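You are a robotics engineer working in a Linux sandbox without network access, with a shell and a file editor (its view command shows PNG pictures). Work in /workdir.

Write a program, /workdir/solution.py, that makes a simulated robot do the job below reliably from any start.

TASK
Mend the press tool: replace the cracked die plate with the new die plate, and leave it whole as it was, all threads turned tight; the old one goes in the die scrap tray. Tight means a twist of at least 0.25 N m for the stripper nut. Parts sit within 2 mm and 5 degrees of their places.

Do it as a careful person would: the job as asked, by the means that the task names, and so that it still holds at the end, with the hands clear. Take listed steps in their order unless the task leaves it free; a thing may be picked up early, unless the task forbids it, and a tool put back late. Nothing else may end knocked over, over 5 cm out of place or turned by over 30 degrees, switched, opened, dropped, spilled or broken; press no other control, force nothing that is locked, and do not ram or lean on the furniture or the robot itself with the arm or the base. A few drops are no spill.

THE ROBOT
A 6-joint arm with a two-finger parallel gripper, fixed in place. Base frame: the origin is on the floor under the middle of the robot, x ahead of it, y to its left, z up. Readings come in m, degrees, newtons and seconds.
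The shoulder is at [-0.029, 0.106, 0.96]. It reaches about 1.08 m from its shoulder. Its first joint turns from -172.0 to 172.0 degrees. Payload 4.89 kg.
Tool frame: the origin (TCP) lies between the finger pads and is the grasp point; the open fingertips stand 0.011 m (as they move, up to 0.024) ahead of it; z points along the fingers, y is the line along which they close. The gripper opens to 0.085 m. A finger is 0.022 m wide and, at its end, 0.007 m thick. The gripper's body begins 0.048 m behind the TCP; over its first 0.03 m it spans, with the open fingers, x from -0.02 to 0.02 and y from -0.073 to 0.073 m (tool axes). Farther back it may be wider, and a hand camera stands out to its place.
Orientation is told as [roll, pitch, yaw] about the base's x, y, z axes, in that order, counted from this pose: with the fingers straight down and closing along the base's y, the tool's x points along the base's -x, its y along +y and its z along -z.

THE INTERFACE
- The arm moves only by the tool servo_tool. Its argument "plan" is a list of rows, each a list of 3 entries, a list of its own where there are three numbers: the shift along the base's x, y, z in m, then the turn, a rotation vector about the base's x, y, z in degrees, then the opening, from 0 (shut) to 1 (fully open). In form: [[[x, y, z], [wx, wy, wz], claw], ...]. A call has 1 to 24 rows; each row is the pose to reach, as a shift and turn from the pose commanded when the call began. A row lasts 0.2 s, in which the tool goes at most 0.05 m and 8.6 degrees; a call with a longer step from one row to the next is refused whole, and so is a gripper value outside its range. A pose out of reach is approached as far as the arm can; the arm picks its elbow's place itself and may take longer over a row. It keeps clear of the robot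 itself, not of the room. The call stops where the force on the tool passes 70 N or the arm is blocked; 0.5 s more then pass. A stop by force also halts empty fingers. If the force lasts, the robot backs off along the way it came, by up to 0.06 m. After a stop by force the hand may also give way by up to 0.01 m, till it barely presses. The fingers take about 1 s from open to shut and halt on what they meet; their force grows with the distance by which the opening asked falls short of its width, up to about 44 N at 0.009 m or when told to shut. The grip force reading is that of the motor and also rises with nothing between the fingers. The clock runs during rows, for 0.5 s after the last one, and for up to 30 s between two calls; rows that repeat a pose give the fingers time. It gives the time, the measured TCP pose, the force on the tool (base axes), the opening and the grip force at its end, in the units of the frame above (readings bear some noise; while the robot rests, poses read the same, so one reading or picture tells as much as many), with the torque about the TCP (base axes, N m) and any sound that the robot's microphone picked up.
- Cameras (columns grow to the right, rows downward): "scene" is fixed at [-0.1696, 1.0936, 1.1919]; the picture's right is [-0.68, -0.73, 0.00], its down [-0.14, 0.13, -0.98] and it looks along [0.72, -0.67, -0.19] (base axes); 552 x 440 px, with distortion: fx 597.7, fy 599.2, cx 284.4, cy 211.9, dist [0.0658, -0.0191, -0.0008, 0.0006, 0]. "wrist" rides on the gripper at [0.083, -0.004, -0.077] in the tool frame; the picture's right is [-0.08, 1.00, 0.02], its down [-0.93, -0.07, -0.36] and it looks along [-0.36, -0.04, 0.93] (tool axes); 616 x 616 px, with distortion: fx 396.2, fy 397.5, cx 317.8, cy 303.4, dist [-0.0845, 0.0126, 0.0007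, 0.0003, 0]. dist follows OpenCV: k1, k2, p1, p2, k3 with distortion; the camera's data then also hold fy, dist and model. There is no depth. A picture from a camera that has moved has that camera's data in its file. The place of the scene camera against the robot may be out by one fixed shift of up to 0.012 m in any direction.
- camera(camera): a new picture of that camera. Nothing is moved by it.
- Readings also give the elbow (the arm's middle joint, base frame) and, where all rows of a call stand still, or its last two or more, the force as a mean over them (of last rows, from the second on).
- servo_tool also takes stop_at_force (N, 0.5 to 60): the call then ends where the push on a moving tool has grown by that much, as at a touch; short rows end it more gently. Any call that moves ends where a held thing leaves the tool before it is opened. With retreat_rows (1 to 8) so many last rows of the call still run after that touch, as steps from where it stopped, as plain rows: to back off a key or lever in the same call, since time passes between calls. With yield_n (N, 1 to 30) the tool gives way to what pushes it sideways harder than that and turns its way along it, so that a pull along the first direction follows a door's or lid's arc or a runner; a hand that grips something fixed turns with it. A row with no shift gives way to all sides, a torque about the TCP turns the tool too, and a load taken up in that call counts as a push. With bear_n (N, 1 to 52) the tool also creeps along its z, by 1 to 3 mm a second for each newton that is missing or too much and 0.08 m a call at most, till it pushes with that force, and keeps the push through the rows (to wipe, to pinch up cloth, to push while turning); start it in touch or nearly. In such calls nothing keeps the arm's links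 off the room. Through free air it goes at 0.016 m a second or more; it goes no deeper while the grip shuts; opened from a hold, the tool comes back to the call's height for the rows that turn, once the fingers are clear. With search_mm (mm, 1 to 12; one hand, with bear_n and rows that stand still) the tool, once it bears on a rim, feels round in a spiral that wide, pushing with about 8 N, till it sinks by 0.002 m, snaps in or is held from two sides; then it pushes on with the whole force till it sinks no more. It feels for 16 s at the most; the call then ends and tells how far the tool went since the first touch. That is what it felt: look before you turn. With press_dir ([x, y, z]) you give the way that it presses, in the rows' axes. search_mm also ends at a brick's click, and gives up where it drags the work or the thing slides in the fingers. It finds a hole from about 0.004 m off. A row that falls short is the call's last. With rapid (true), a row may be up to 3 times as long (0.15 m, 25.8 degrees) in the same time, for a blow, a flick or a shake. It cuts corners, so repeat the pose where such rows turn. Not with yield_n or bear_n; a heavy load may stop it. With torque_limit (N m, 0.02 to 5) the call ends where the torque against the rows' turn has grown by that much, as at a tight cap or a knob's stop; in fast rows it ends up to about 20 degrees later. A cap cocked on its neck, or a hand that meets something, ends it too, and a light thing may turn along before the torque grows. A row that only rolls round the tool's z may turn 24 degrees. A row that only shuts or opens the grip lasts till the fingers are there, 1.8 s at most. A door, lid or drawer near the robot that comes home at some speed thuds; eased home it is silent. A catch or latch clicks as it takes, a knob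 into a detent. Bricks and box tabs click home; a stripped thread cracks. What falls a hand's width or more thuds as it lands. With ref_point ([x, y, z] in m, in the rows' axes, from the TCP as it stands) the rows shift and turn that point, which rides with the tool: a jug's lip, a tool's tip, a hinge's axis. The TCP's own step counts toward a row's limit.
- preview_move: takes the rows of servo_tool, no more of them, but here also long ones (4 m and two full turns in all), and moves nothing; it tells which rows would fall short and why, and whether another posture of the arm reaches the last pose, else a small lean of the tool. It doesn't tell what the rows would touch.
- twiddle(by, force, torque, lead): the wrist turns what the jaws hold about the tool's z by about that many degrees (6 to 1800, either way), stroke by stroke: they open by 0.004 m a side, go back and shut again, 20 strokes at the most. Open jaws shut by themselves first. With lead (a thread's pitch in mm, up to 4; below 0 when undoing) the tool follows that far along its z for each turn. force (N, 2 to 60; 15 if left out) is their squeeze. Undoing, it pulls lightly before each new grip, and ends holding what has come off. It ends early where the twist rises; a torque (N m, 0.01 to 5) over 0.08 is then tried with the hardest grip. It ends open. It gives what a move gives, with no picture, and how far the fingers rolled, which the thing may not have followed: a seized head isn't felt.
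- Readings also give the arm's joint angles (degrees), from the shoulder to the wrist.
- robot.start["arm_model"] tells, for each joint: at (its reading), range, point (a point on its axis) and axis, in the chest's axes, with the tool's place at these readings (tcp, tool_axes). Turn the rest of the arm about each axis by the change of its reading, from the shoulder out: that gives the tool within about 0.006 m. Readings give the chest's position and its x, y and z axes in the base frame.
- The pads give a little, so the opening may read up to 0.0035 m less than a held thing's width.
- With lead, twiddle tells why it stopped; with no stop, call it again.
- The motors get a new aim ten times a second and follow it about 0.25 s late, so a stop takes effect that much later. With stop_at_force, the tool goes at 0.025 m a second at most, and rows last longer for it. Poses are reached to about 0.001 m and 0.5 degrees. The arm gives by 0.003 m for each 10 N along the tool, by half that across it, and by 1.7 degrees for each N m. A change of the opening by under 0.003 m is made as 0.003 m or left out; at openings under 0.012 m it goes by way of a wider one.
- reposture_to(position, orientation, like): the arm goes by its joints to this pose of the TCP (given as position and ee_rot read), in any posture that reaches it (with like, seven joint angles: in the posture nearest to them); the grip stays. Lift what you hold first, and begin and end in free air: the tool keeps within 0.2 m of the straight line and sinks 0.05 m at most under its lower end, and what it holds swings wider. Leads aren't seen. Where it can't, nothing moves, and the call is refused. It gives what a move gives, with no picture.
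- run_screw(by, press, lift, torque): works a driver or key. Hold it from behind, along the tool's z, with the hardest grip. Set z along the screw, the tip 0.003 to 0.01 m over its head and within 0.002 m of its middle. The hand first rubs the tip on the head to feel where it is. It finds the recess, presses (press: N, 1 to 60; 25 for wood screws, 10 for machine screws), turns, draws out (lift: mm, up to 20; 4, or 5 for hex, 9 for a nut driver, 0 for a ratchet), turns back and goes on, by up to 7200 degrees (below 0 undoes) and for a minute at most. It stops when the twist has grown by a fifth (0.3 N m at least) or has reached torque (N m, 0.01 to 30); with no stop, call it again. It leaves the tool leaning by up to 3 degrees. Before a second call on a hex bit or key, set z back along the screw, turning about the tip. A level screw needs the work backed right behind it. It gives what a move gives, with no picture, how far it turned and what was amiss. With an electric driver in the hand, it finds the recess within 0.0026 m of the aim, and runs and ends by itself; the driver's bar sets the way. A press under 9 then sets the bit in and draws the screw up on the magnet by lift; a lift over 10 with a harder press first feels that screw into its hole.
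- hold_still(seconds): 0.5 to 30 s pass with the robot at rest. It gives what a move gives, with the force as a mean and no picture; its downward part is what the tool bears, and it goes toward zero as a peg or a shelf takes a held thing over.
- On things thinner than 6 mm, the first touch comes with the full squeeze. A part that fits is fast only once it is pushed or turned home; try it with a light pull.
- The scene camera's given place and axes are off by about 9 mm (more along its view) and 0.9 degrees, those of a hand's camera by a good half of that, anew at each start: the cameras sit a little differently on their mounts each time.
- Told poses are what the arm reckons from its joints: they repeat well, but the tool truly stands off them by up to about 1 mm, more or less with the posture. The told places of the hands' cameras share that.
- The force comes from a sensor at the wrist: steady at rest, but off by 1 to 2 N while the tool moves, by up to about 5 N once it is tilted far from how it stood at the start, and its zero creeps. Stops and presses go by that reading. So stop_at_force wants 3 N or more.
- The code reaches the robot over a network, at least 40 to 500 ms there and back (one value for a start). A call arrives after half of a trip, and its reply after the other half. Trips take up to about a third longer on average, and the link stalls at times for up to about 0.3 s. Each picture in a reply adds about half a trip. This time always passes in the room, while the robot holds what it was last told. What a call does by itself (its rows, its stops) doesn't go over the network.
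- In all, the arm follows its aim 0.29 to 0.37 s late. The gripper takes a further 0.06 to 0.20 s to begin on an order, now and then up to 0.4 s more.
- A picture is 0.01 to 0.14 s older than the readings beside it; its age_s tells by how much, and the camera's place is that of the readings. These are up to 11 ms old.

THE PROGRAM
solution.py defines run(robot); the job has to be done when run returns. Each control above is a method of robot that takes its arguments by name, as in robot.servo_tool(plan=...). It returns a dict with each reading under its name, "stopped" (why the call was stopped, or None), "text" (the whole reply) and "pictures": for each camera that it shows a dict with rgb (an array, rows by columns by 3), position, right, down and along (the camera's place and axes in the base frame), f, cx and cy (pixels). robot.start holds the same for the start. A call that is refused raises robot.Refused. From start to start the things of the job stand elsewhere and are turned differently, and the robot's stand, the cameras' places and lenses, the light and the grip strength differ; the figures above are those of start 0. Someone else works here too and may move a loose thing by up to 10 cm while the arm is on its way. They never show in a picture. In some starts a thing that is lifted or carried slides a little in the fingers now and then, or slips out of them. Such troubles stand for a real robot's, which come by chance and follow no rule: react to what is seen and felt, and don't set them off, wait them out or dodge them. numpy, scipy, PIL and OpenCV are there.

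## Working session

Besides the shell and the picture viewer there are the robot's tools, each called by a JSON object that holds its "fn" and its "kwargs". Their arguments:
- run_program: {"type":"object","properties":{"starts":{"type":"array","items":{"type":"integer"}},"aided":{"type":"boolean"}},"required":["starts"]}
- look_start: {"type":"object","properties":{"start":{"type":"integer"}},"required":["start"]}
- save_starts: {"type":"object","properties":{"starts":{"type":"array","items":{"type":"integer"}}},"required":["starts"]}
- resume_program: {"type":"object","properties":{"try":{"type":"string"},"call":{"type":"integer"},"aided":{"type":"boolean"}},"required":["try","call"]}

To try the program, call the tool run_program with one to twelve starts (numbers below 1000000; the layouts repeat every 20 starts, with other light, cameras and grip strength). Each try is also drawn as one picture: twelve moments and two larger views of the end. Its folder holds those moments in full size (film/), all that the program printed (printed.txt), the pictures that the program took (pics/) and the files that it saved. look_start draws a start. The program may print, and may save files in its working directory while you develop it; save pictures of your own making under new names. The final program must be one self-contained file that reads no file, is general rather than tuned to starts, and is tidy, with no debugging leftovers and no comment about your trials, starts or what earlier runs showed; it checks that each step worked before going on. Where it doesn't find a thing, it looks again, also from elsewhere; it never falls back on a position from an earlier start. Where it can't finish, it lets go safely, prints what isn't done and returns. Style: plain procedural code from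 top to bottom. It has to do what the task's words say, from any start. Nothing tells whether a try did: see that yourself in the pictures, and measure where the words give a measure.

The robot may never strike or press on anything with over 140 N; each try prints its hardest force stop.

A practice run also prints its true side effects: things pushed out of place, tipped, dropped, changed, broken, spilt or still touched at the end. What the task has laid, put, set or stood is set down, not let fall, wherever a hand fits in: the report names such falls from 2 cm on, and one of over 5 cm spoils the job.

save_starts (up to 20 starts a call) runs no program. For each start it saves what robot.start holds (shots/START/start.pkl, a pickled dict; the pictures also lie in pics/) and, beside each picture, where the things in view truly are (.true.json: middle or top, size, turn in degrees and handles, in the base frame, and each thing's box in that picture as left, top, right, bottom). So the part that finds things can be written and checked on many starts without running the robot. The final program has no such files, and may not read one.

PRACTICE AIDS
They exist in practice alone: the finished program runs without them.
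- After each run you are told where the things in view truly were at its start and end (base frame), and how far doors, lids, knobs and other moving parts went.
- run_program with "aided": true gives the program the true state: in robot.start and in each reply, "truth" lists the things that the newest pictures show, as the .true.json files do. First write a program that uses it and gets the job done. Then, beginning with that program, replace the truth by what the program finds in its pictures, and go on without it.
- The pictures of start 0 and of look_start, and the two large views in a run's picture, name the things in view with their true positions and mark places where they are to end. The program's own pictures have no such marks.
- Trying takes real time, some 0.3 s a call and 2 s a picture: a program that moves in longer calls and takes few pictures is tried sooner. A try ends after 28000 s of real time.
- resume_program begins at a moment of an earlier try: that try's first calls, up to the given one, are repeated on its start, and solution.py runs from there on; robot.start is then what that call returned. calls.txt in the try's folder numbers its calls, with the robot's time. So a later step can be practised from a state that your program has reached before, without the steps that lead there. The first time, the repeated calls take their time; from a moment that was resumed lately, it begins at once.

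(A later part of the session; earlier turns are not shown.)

View /workdir/dev/allS0.png

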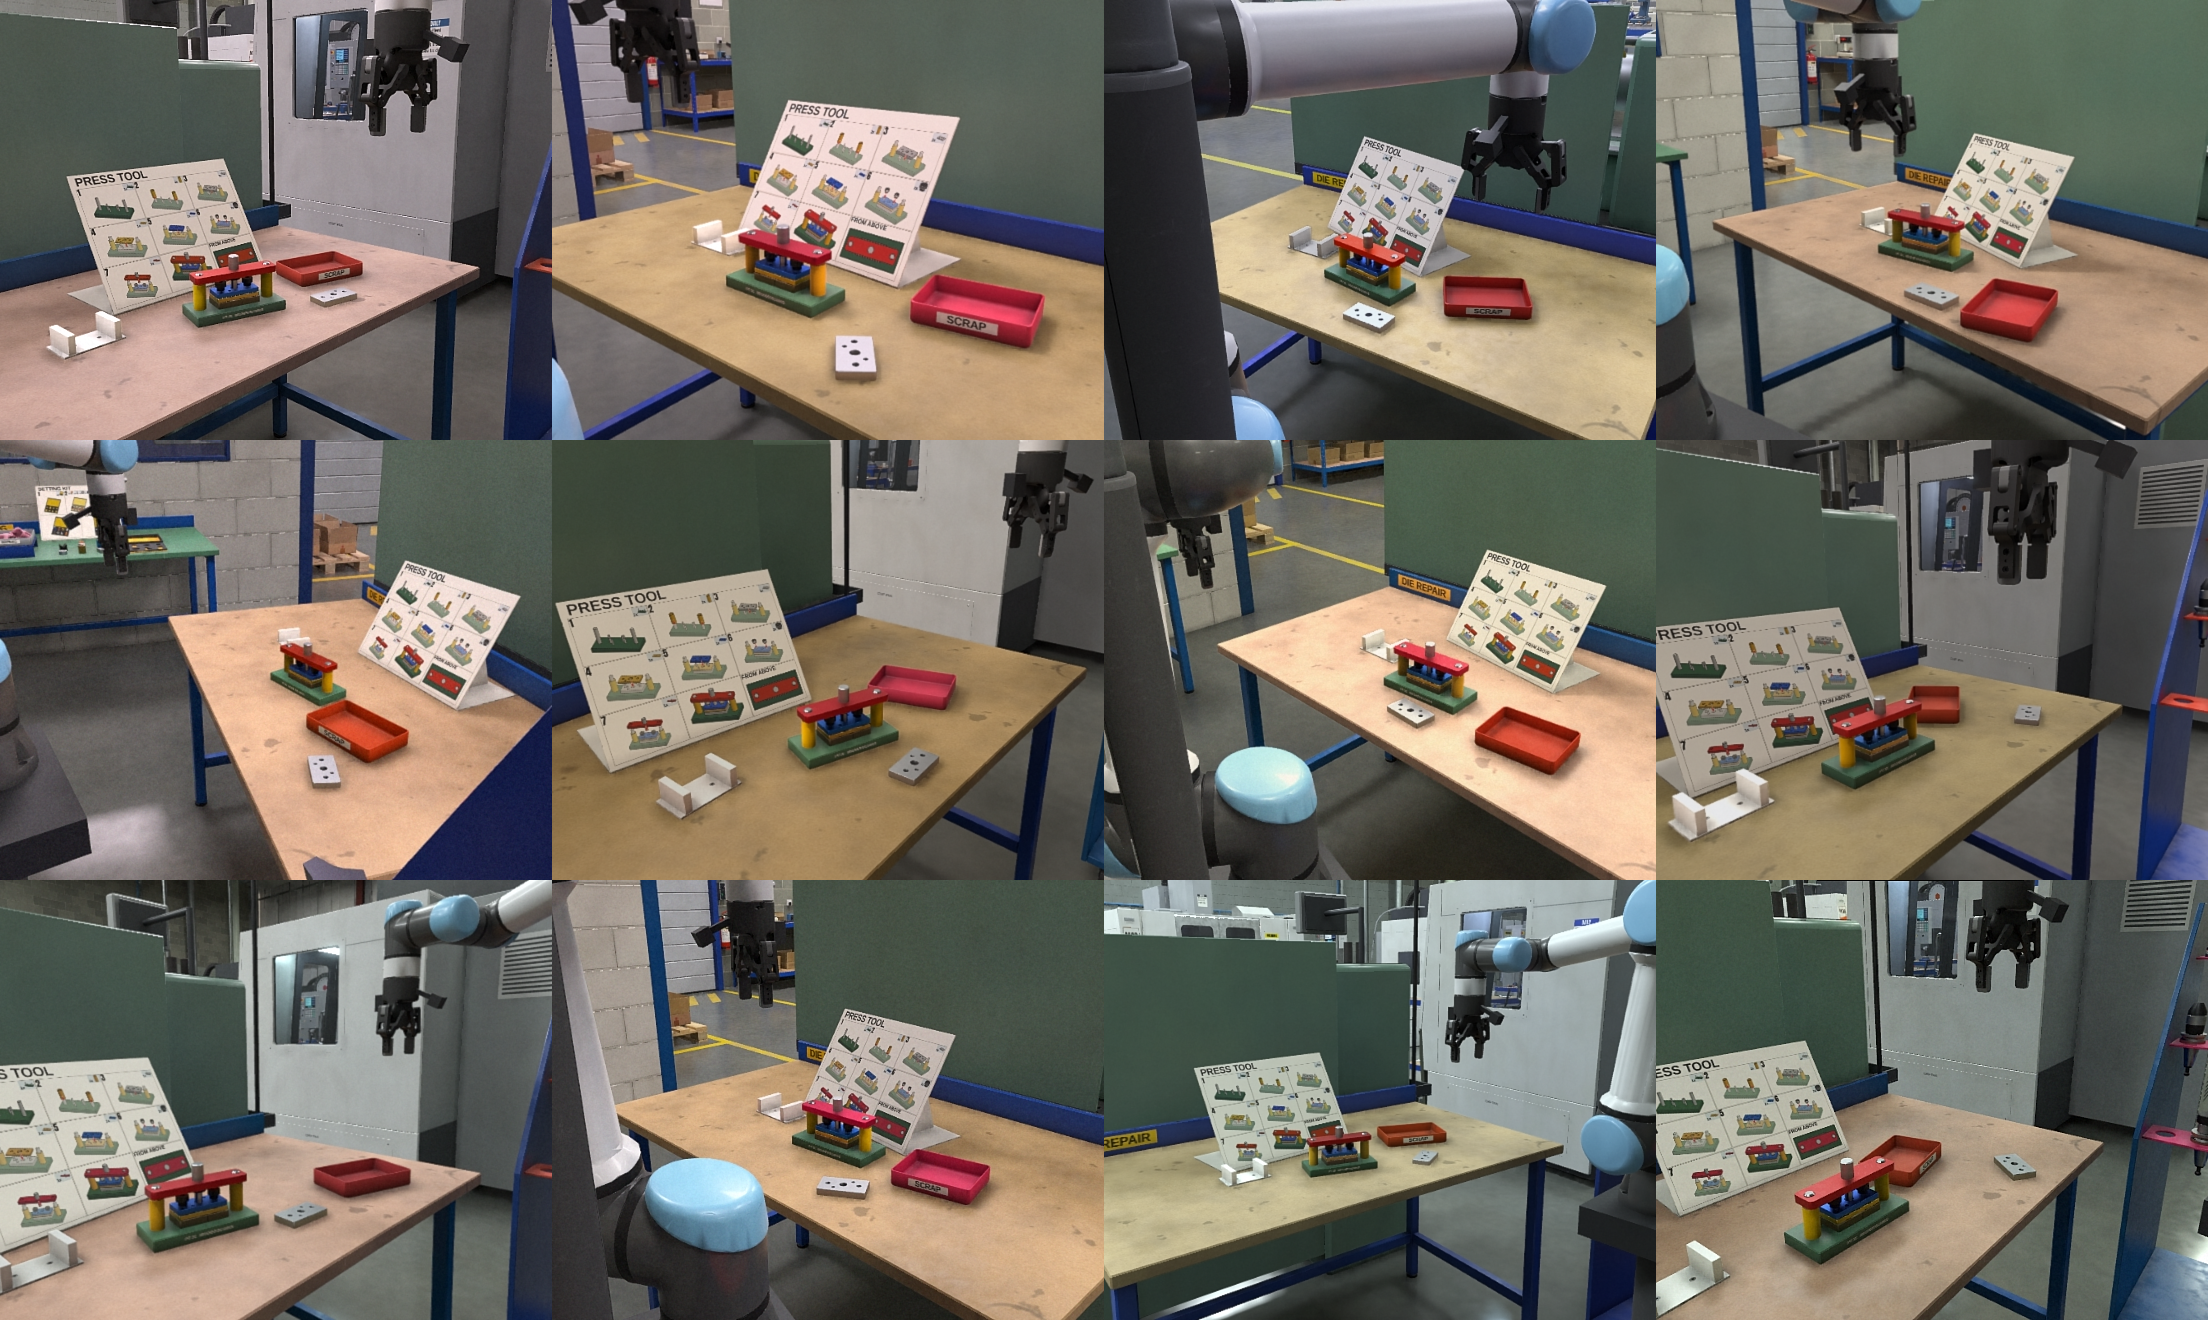

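View /workdir/dev/allW0.png

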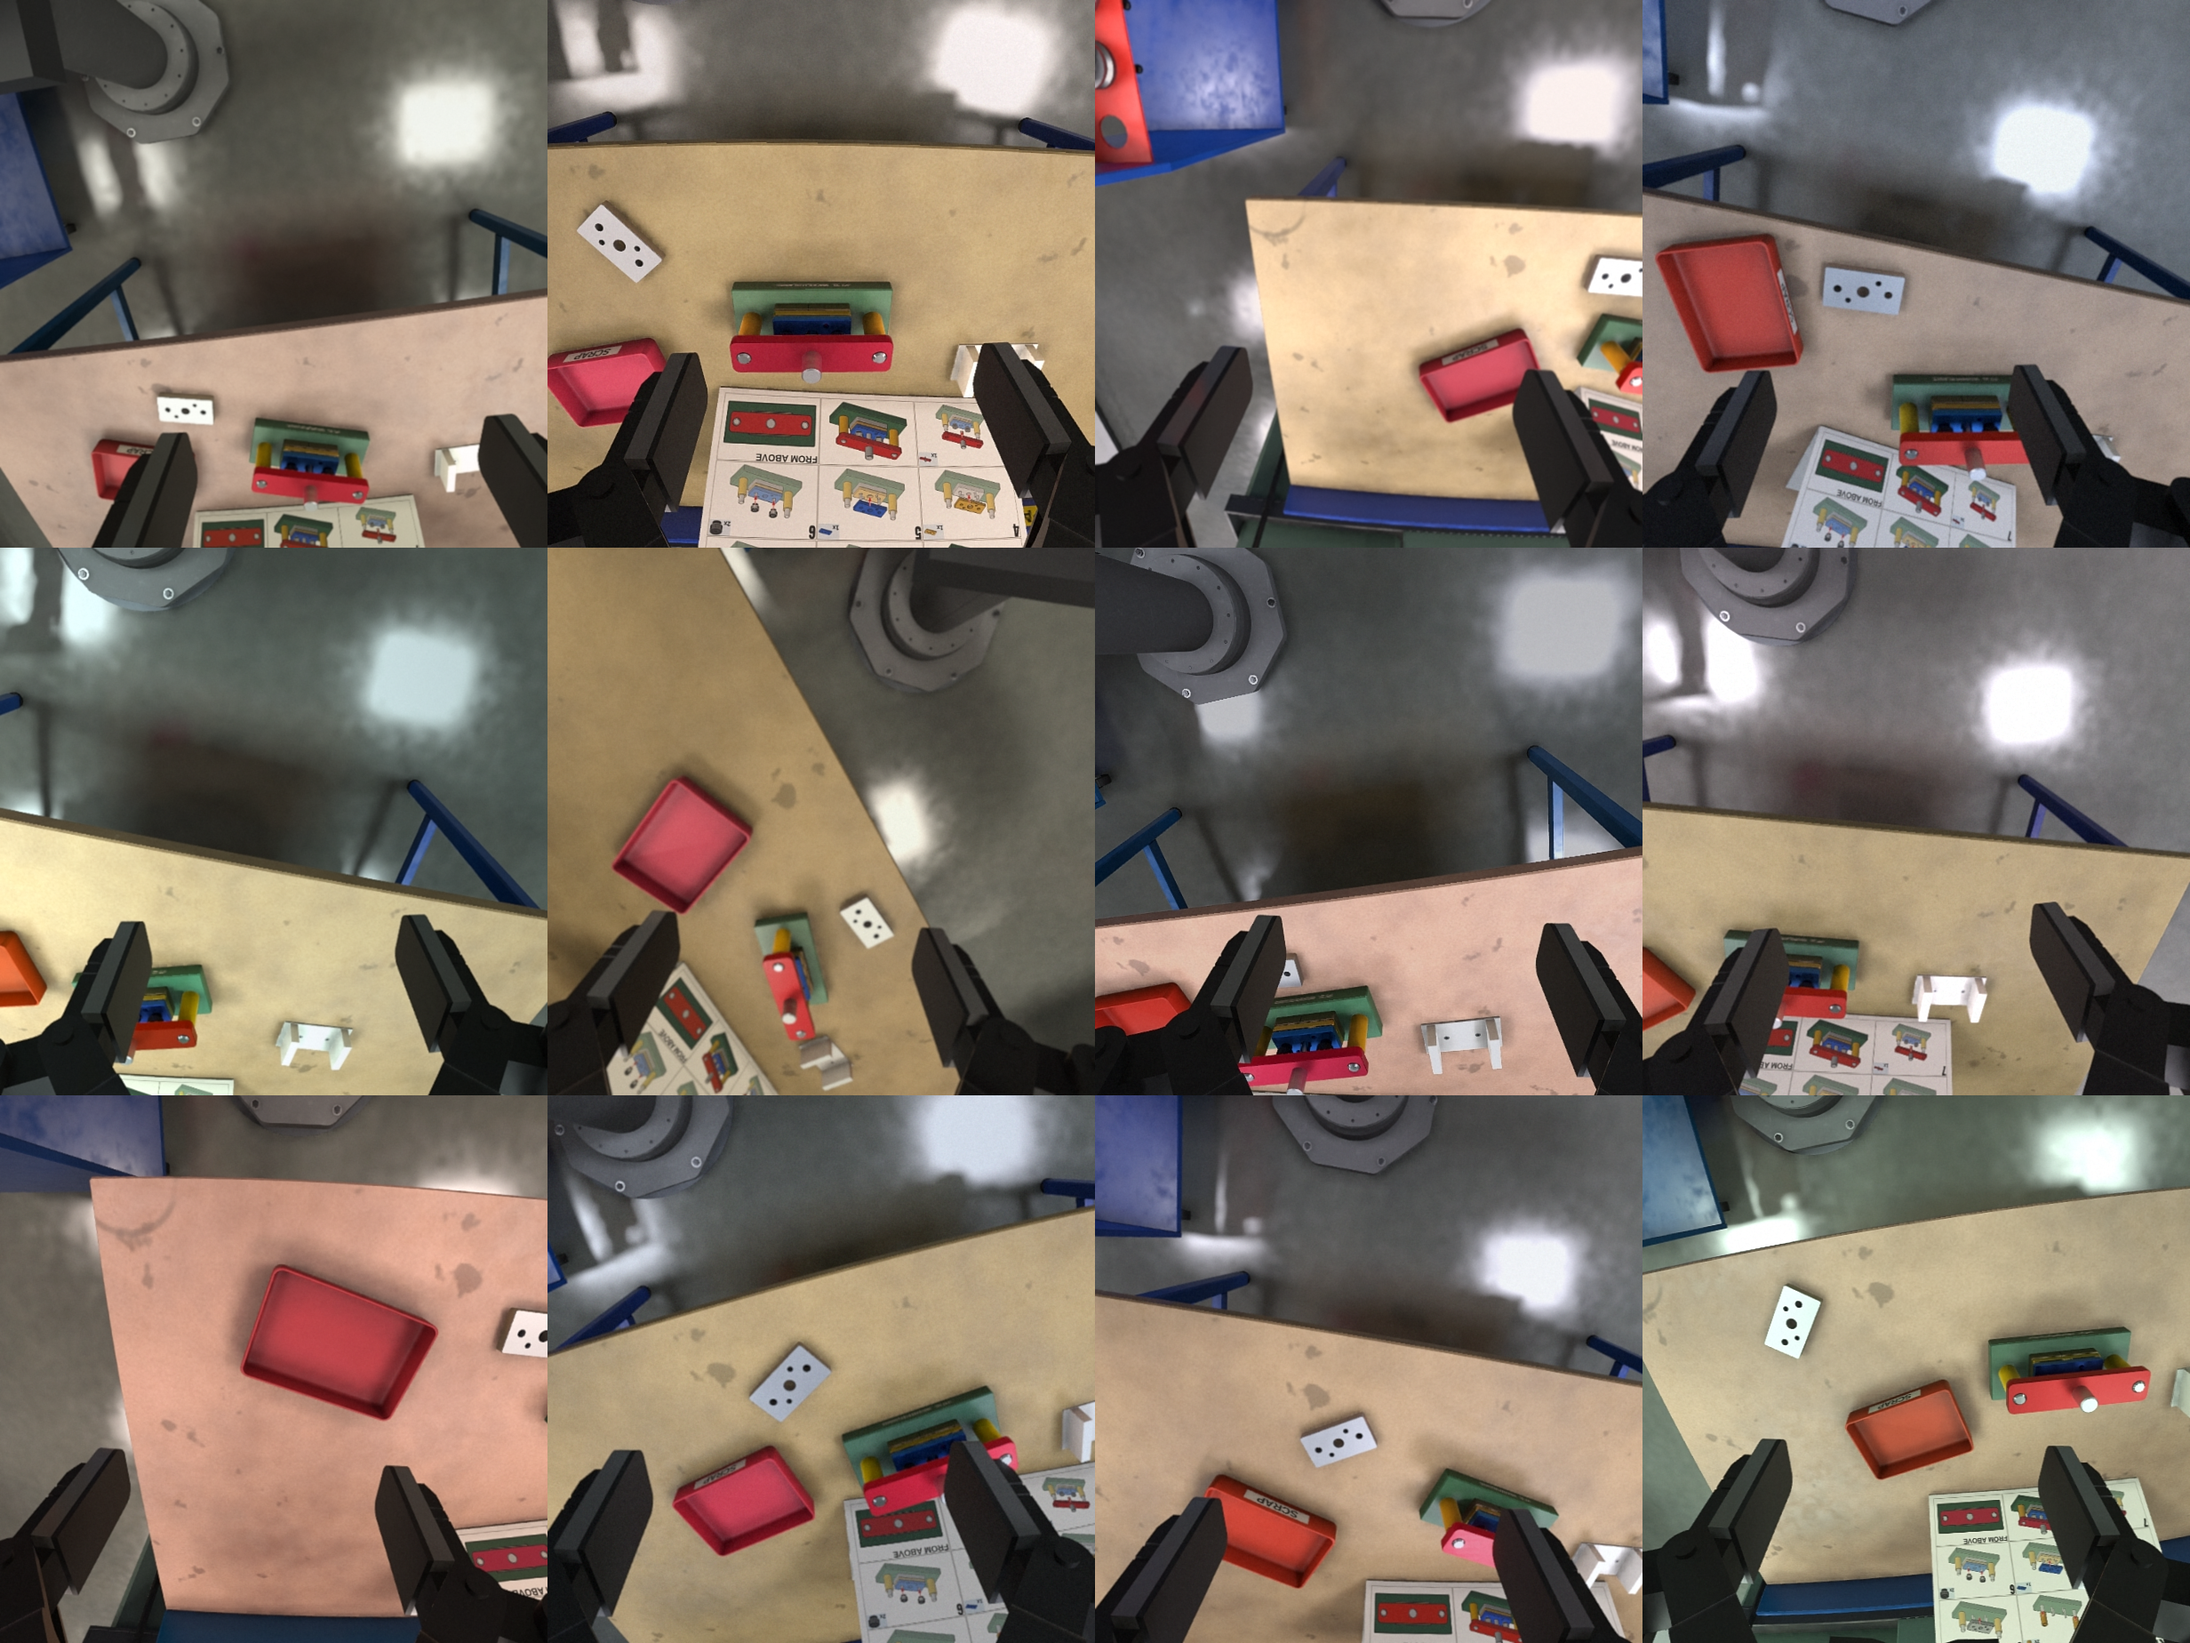

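```bash
cd /workdir; cat > dev/lib0.py <<'EOF'
import numpy as np, cv2, pickle
from scipy.spatial.transform import Rotation as Rot
R0=np.diag([-1.,1,-1])
def rz(a): return Rot.from_euler('z',a,degrees=True).as_matrix()
def ry(a): return Rot.from_euler('y',a,degrees=True).as_matrix()
class Arm:
    def __init__(s,robot):
        s.r=robot; s.last=robot.start; s.sync(); s.claw=min(1,s.last['opening']/0.085)
    def sync(s):
        s.p=np.array(s.last['position']); s.R=Rot.from_euler('xyz',s.last['ee_rot'],degrees=True).as_matrix()
    def show(s,tag=''):
        l=s.last
        print(tag,'t',l['time'],'p',l['position'],'cmd',np.round(s.p,4),'rot',l['ee_rot'],'F',l['contact_force'],'M',l['moment'],'o',l['opening'],'g',l['grip_force'],'stop',l['stopped'])
    def go(s,p=None,R=None,claw=None,step=0.04,hold=0,**kw):
        p=s.p if p is None else np.array(p,float); R=s.R if R is None else R
        if claw is not None: s.claw=claw
        d=p-s.p; w=Rot.from_matrix(R@s.R.T).as_rotvec(degrees=True)
        n=max(1,int(np.ceil(max(np.linalg.norm(d)/step,np.linalg.norm(w)/8))))
        k=0
        while k<n:
            m=min(24-hold,n-k)
            rows=[[list(d*(i+1)/n),list(w*(i+1)/n),s.claw] for i in range(m)]
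            k+=m
            if k==n: rows+= [rows[-1]]*hold
            s.last=s.r.servo_tool(plan=rows,**kw)
            if s.last['stopped']:
                s.sync(); return s.last
        s.p=p; s.R=R
        return s.last
EOF
cat dev/lib0.py > solution.py; cat >> solution.py <<'EOF'
def run(robot):
    a=Arm(robot)
    T={t['name']:t for t in robot.start['truth']['things']} if isinstance(robot.start['truth'],dict) else {t['name']:t for t in robot.start['truth']}
    print(robot.start['truth'])
    c=np.array(T['punch bolster']['centre']); yaw=T['punch bolster']['yaw']+90
    def view(target,dist,yaw,tilt):
        R=rz(yaw)@ry(tilt)
        Rt=R@R0
        cam=np.array([0.083,-0.004,-0.077]); al=np.array([-0.36,-0.04,0.93])
        p=target-Rt@al*dist-Rt@cam
        r=a.go(p,R); a.show('view'); print(list(r['pictures'].keys()))
        r=robot.camera(camera='wrist'); print(r.keys(), r['text'])
    view(c,0.30,yaw,0)
    print(a.last['text'])
    view(c,0.22,yaw,21)
    view(c+[0,0,-0.03],0.22,yaw,-30)
    view(c+rz(yaw)@[0.15,0,0.03],0.28,yaw,-15)
    view(c+rz(yaw)@[0.15,0.08,0.06],0.2,yaw,-15)
    view(c+rz(yaw)@[0.15,-0.08,0.06],0.2,yaw,-15)
    view(c,0.30,yaw,0)
    n=np.array(T['new die plate']['centre'])
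    view(n,0.3,yaw,21)
    view(n,0.17,yaw,21)
    view(n,0.3,yaw,21)
    view(np.array([0.78,0.68,0.76]),0.3,yaw,21)
    view(np.array([0.78,0.68,0.76]),0.2,yaw,0)
EOF
```

```text
(no output)
```

{"fn": "run_program", "kwargs": {"starts": [0], "aided": true}}

```text
start 0: the program ran to its end; ended at 24 s after 24 calls; force stops 0; side effects: none; picture: runs/002_start0/film.png
truly, at the start (base frame, m): new die plate middle [0.66, 0.2, 0.749], turned -97.0 degrees; strip guide plate middle [0.754, 0.397, 0.78], turned -103.0 degrees; stripper plate middle [0.754, 0.397, 0.789], turned -103.0 degrees; stop collar middle [0.771, 0.47, 0.789], turned -103.0 degrees; stop collar middle [0.737, 0.325, 0.789], turned -103.0 degrees; punch bolster middle [0.754, 0.397, 0.825], turned -103.0 degrees; stripper nut middle [0.761, 0.426, 0.802], turned -103.0 degrees; stripper nut middle [0.748, 0.369, 0.802], turned -103.0 degrees; cracked die plate middle [0.754, 0.397, 0.77], turned -103.0 degrees
truly, at the end (base frame, m): new die plate middle [0.66, 0.2, 0.749], turned -97.0 degrees; strip guide plate middle [0.754, 0.397, 0.78], turned -103.0 degrees; stripper plate middle [0.754, 0.397, 0.789], turned -103.0 degrees; stop collar middle [0.771, 0.47, 0.789], turned -103.0 degrees; stop collar middle [0.737, 0.325, 0.789], turned -103.0 degrees; punch bolster middle [0.754, 0.397, 0.825], turned -103.0 degrees; stripper nut middle [0.761, 0.426, 0.802], turned -103.0 degrees; stripper nut middle [0.748, 0.369, 0.802], turned -103.0 degrees; cracked die plate middle [0.754, 0.397, 0.77], turned -103.0 degrees; die shoe middle [0.754, 0.397, 0.789], turned -103.0 degrees; leaflet middle [1.012, 0.383, 0.877], turned -86.0 degrees; die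 scrap tray middle [0.806, 0.095, 0.759], turned -101.0 degrees
 [0.0001, 0.0, 1.0]]
view t 4.8 p [0.7882, 0.4023, 0.9611] cmd [0.8049 0.3984 0.9428] rot [0.1, 15.9, -13.1] F [-0.5, 0.5, 0.2] M [-0.08, -0.06, 0.02] o 0.0853 g 0.1 stop None
[]
dict_keys(['stopped', 'text', 'taken', 'truth', 'pictures']) taken
view t 7.2 p [0.681, 0.4274, 0.9259] cmd [0.6979 0.4231 0.9074] rot [0.4, -34.8, -12.9] F [1.3, -0.4, -0.9] M [0.05, 0.02, 0.02] o 0.0853 g 0.0 stop None
[]
dict_keys(['stopped', 'text', 'taken', 'truth', 'pictures']) taken
view t 9.0 p [0.8231, 0.3958, 1.0458] cmd [0.8406 0.3926 1.0275] rot [0.2, -19.8, -13.2] F [0.0, -0.4, -0.8] M [0.05, -0.08, 0.01] o 0.0853 g 0.1 stop None
[]
dict_keys(['stopped', 'text', 'taken', 'truth', 'pictures']) taken
view t 10.6 p [0.8853, 0.4597, 1.0099] cmd [0.9037 0.4569 0.9931] rot [0.3, -20.0, -13.1] F [0.3, -0.4, -0.5] M [0.06, -0.01, 0.02] o 0.0853 g 0.2 stop None
[]
dict_keys(['stopped', 'text', 'taken', 'truth', 'pictures']) taken
view t 12.3 p [0.8501, 0.3049, 1.0121] cmd [0.8677 0.301  0.9931] rot [0.4, -20.0, -13.1] F [0.8, 0.2, -0.6] M [-0.04, 0.05, -0.02] o 0.0853 g 0.0 stop None
[]
dict_keys(['stopped', 'text', 'taken', 'truth', 'pictures']) taken
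view t 14.2 p [0.7156, 0.422, 1.0455] cmd [0.7332 0.4182 1.027 ] rot [0.0, -5.0, -13.1] F [0.7, 0.3, -0.5] M [-0.03, 0.08, 0.0] o 0.0853 g 0.1 stop None
[]
dict_keys(['stopped', 'text', 'taken', 'truth', 'pictures']) taken
view t 16.3 p [0.6939, 0.2082, 0.9648] cmd [0.7114 0.2046 0.9465] rot [0.2, 16.2, -13.1] F [-0.7, 1.0, 0.1] M [-0.15, -0.06, 0.03] o 0.0853 g 0.1 stop None
[]
dict_keys(['stopped', 'text', 'taken', 'truth', 'pictures']) taken
view t 17.9 p [0.6937, 0.2032, 0.835] cmd [0.7106 0.1994 0.8169] rot [0.0, 16.2, -13.1] F [-0.4, 0.4, 0.6] M [-0.05, -0.06, 0.02] o 0.0853 g 0.1 stop None
[]
dict_keys(['stopped', 'text', 'taken', 'truth', 'pictures']) taken
view t 19.6 p [0.6938, 0.2086, 0.965] cmd [0.7114 0.2046 0.9465] rot [0.0, 16.1, -13.1] F [-0.5, 0.2, -0.2] M [-0.04, -0.03, -0.02] o 0.0853 g 0.0 stop None
[]
dict_keys(['stopped', 'text', 'taken', 'truth', 'pictures']) taken
view t 21.9 p [0.7554, 0.4593, 0.9695] cmd [0.8314 0.6846 0.9575] rot [0.1, 16.0, -13.1] F [-0.9, -0.1, 0.3] M [0.01, -0.1, 0.0] o 0.0853 g 0.0 stop None
[]
dict_keys(['stopped', 'text', 'taken', 'truth', 'pictures']) taken
view t 23.7 p [0.7179, 0.4639, 0.8818] cmd [0.7934 0.6892 0.869 ] rot [0.4, -5.0, -13.0] F [0.4, -0.1, 0.1] M [0.02, 0.06, -0.01] o 0.0853 g 0.0 stop None
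[]
dict_keys(['stopped', 'text', 'taken', 'truth', 'pictures']) taken
```

```bash
cd /workdir; ls runs runs/002_start0 runs/002_start0/pics; head -c 4500 runs/002_start0/printed.txt | tail -c 2900; cat runs/002_start0/calls.txt | cut -c1-200 | head -30
```

```text
runs:
002_start0

runs/002_start0:
calls.txt
film
film.png
pics
printed.txt
solution.py

runs/002_start0/pics:
000_scene.json
000_scene.png
000_wrist.json
000_wrist.png
002_wrist.json
002_wrist.png
004_wrist.json
004_wrist.png
007_wrist.json
007_wrist.png
009_wrist.json
009_wrist.png
011_wrist.json
011_wrist.png
014_wrist.json
014_wrist.png
016_wrist.json
016_wrist.png
018_wrist.json
018_wrist.png
021_wrist.json
021_wrist.png
023_wrist.json
023_wrist.png
025_wrist.json
025_wrist.png
028_wrist.json
028_wrist.png
 3.0
position: [0.7327, 0.4181, 1.027]
ee_rot: [0.1, 0.1, -13.1]
contact_force: [-0.6, 0.4, 0.0]
moment: [-0.06, -0.09, 0.0]
opening: 0.0853
grip_force: 0.0
joint angles: [22.1, 42.7, 0.0, 47.7, 90.4, 89.9, 35.1]
elbow: [0.3249, 0.1149, 1.2718]
joints allow a turn about the tool's z of: [140.0, -210.0]
chest position: [0.0001, 0.0001, 0.96]
chest axes: [[1.0, -0.0001, -0.0001], [0.0001, 1.0, 0.0], [0.0001, 0.0, 1.0]]
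view t 4.8 p [0.7882, 0.4023, 0.9611] cmd [0.8049 0.3984 0.9428] rot [0.1, 15.9, -13.1] F [-0.5, 0.5, 0.2] M [-0.08, -0.06, 0.02] o 0.0853 g 0.1 stop None
[]
dict_keys(['stopped', 'text', 'taken', 'truth', 'pictures']) taken
view t 7.2 p [0.681, 0.4274, 0.9259] cmd [0.6979 0.4231 0.9074] rot [0.4, -34.8, -12.9] F [1.3, -0.4, -0.9] M [0.05, 0.02, 0.02] o 0.0853 g 0.0 stop None
[]
dict_keys(['stopped', 'text', 'taken', 'truth', 'pictures']) taken
view t 9.0 p [0.8231, 0.3958, 1.0458] cmd [0.8406 0.3926 1.0275] rot [0.2, -19.8, -13.2] F [0.0, -0.4, -0.8] M [0.05, -0.08, 0.01] o 0.0853 g 0.1 stop None
[]
dict_keys(['stopped', 'text', 'taken', 'truth', 'pictures']) taken
view t 10.6 p [0.8853, 0.4597, 1.0099] cmd [0.9037 0.4569 0.9931] rot [0.3, -20.0, -13.1] F [0.3, -0.4, -0.5] M [0.06, -0.01, 0.02] o 0.0853 g 0.2 stop None
[]
dict_keys(['stopped', 'text', 'taken', 'truth', 'pictures']) taken
view t 12.3 p [0.8501, 0.3049, 1.0121] cmd [0.8677 0.301  0.9931] rot [0.4, -20.0, -13.1] F [0.8, 0.2, -0.6] M [-0.04, 0.05, -0.02] o 0.0853 g 0.0 stop None
[]
dict_keys(['stopped', 'text', 'taken', 'truth', 'pictures']) taken
view t 14.2 p [0.7156, 0.422, 1.0455] cmd [0.7332 0.4182 1.027 ] rot [0.0, -5.0, -13.1] F [0.7, 0.3, -0.5] M [-0.03, 0.08, 0.0] o 0.0853 g 0.1 stop None
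[]
dict_keys(['stopped', 'text', 'taken', 'truth', 'pictures']) taken
view t 16.3 p [0.6939, 0.2082, 0.9648] cmd [0.7114 0.2046 0.9465] rot [0.2, 16.2, -13.1] F [-0.7, 1.0, 0.1] M [-0.15, -0.06, 0.03] o 0.0853 g 0.1 stop None
[]
dict_keys(['stopped', 'text', 'taken', 'truth', 'pictures']) taken
view t 17.9 p [0.6937, 0.2032, 0.835] cmd [0.7106 0.1994 0.8169] rot [0.0, 16.2, -13.1] F [-0.4, 0.4, 0.6] M [-0.05, -0.06, 0.02] o 0.0853 g 0.1 stop None
[]
dict_keys(['stopped', 'text', 'taken', 'truth', 'pictures']) taken
view t 19.6 p [0.6938, 0.2086, 0.965] cmd [0.7114 0.2046 0.9465] rot [0.0, 16.1, -13.1] F [-0.5, 0.2, -0.2] M [-0.04, -0.03, -0.02] o 0.0853 g 0.0 stop None
[]
dict_keys(['stopped', 'text', 'taken', 'truth', 'pictures']) taken
view t 21.9 p [0.7554, 0.4593, 0.9695] cmd [0.8314 0.6846 0.9575] rot [0.1, 16.0, -13.1] F [-0.9, -0.1, 0.3] M [0.01, -0.1, 0.0] o 0.0853 g 0.0 stop None
[]
dict_keys(['stopped', 'text', 'taken', 'truth', 'pictures']) taken
view t 23.7 p [0.7179, 0.4639, 0.8818] cmd [0.7934 0.6892 0.869 ] rot [0.4, -5.0, -13.0] F [0.4, -0.1, 0.1] M [0.02, 0.06, -0.01] o 0.0853 g 0.0 stop None
[]
dict_keys(['stopped', 'text', 'taken', 'truth', 'pictures']) taken
1 3.0 s servo_tool
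2 3.0 s camera
3 4.8 s servo_tool
4 4.9 s camera
5 7.2 s servo_tool
6 7.2 s camera
7 9.0 s servo_tool
8 9.1 s camera
9 10.6 s servo_tool
10 10.7 s camera
11 12.3 s servo_tool
12 12.4 s camera
13 14.2 s servo_tool
14 14.3 s camera
15 16.3 s servo_tool
16 16.3 s camera
17 17.9 s servo_tool
18 18.0 s camera
19 19.6 s servo_tool
20 19.7 s camera
21 21.9 s servo_tool
22 22.0 s camera
23 23.7 s servo_tool
24 23.8 s camera
```

```bash
cd /workdir; cat > dev/mont.py <<'EOF'
import sys, numpy as np
from PIL import Image, ImageDraw
out=sys.argv[1]; cols=int(sys.argv[2]); sc=float(sys.argv[3]); fs=sys.argv[4:]
ims=[]
for f in fs:
    crop=None
    if '@' in f: f,c=f.split('@'); crop=tuple(map(int,c.split(',')))
    im=Image.open(f).convert('RGB')
    if crop: im=im.crop(crop)
    im=im.resize((int(im.width*sc),int(im.height*sc)),Image.LANCZOS)
    ImageDraw.Draw(im).text((3,3),'/'.join(f.split('/')[-3:]).replace('/pics',''),fill=(255,255,0))
    ims.append(im)
w=max(i.width for i in ims);h=max(i.height for i in ims)
rows=(len(ims)+cols-1)//cols
M=Image.new('RGB',(w*cols,h*rows))
for k,i in enumerate(ims): M.paste(i,((k%cols)*w,(k//cols)*h))
M.save(out)
EOF
P=runs/002_start0/pics; python3 dev/mont.py dev/m.png 3 1 $P/002_wrist.png $P/004_wrist.png $P/007_wrist.png $P/011_wrist.png $P/014_wrist.png $P/021_wrist.png
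```

```text
(no output)
```

View /workdir/dev/m.png

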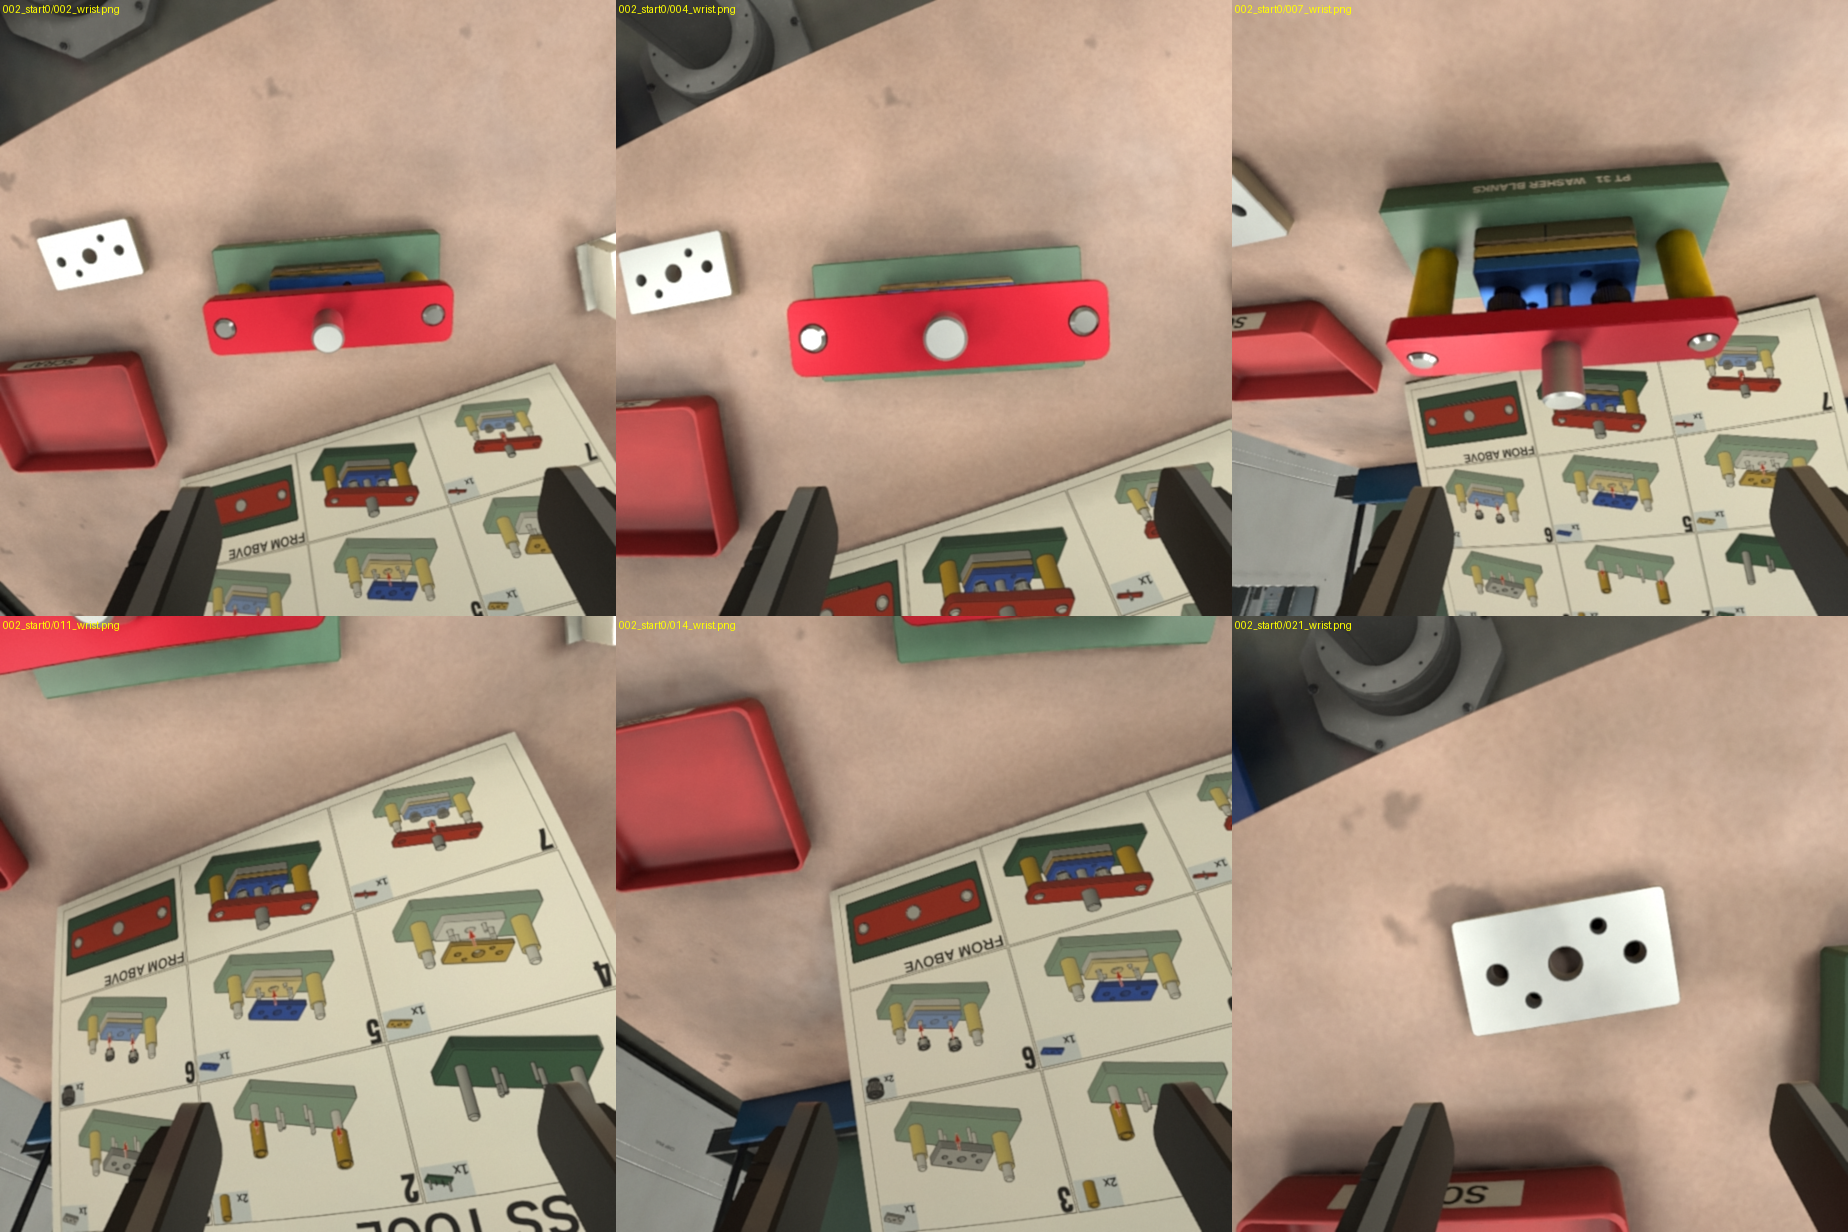

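```bash
cd /workdir; cat > dev/ortho.py <<'EOF'
import pickle,json,numpy as np,cv2
from PIL import Image
def project(c,P):
    d=np.asarray(P,float)-np.array(c['position'])
    z=d@np.array(c['along']); x=d@np.array(c['right'])/z; y=d@np.array(c['down'])/z
    k1,k2,p1,p2,k3=c['dist']; r=x*x+y*y; g=1+k1*r+k2*r*r+k3*r**3
    u=x*g+2*p1*x*y+p2*(r+2*x*x); v=y*g+p1*(r+2*y*y)+2*p2*x*y
    uv=np.stack([c['f']*u+c['cx'],c['fy']*v+c['cy']],-1)
    uv[(z<0)|(r>2)]=-99
    return uv
def truth(i):
    t=json.load(open(f'shots/{i}/pics/000_scene.true.json'))['things']+json.load(open(f'shots/{i}/pics/000_wrist.true.json'))['things']
    return {x['name']:x for x in t if 'centre' in x}
if __name__=='__main__':
  ims=[]
  for i in range(20):
    d=pickle.load(open(f'shots/{i}/start.pkl','rb')); T=truth(i)
    z=T['new die plate']['foot_top_z'][0]; c=T['punch bolster']['centre']
    res=0.0025
    X,Y=np.meshgrid(c[0]+0.35-np.arange(300)*res,c[1]+0.55-np.arange(440)*res,indexing='ij')
    P=np.stack([X,Y,X*0+z],-1)
    uv=project(d['pictures']['scene'],P).astype(np.float32)
    im=cv2.remap(d['pictures']['scene']['rgb'],uv[...,0],uv[...,1],cv2.INTER_LINEAR)
    r=np.hypot(X-0.06,Y)
    im[abs(r-0.91)<0.0015]=(255,0,255)
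    cv2.putText(im,str(i),(5,20),0,0.7,(255,255,0),2)
    ims.append(im)
  Image.fromarray(np.vstack([np.hstack(ims[r*4:r*4+4]) for r in range(5)])).save('dev/m.png')
EOF
python3 dev/ortho.py
```

```text
(no output)
```

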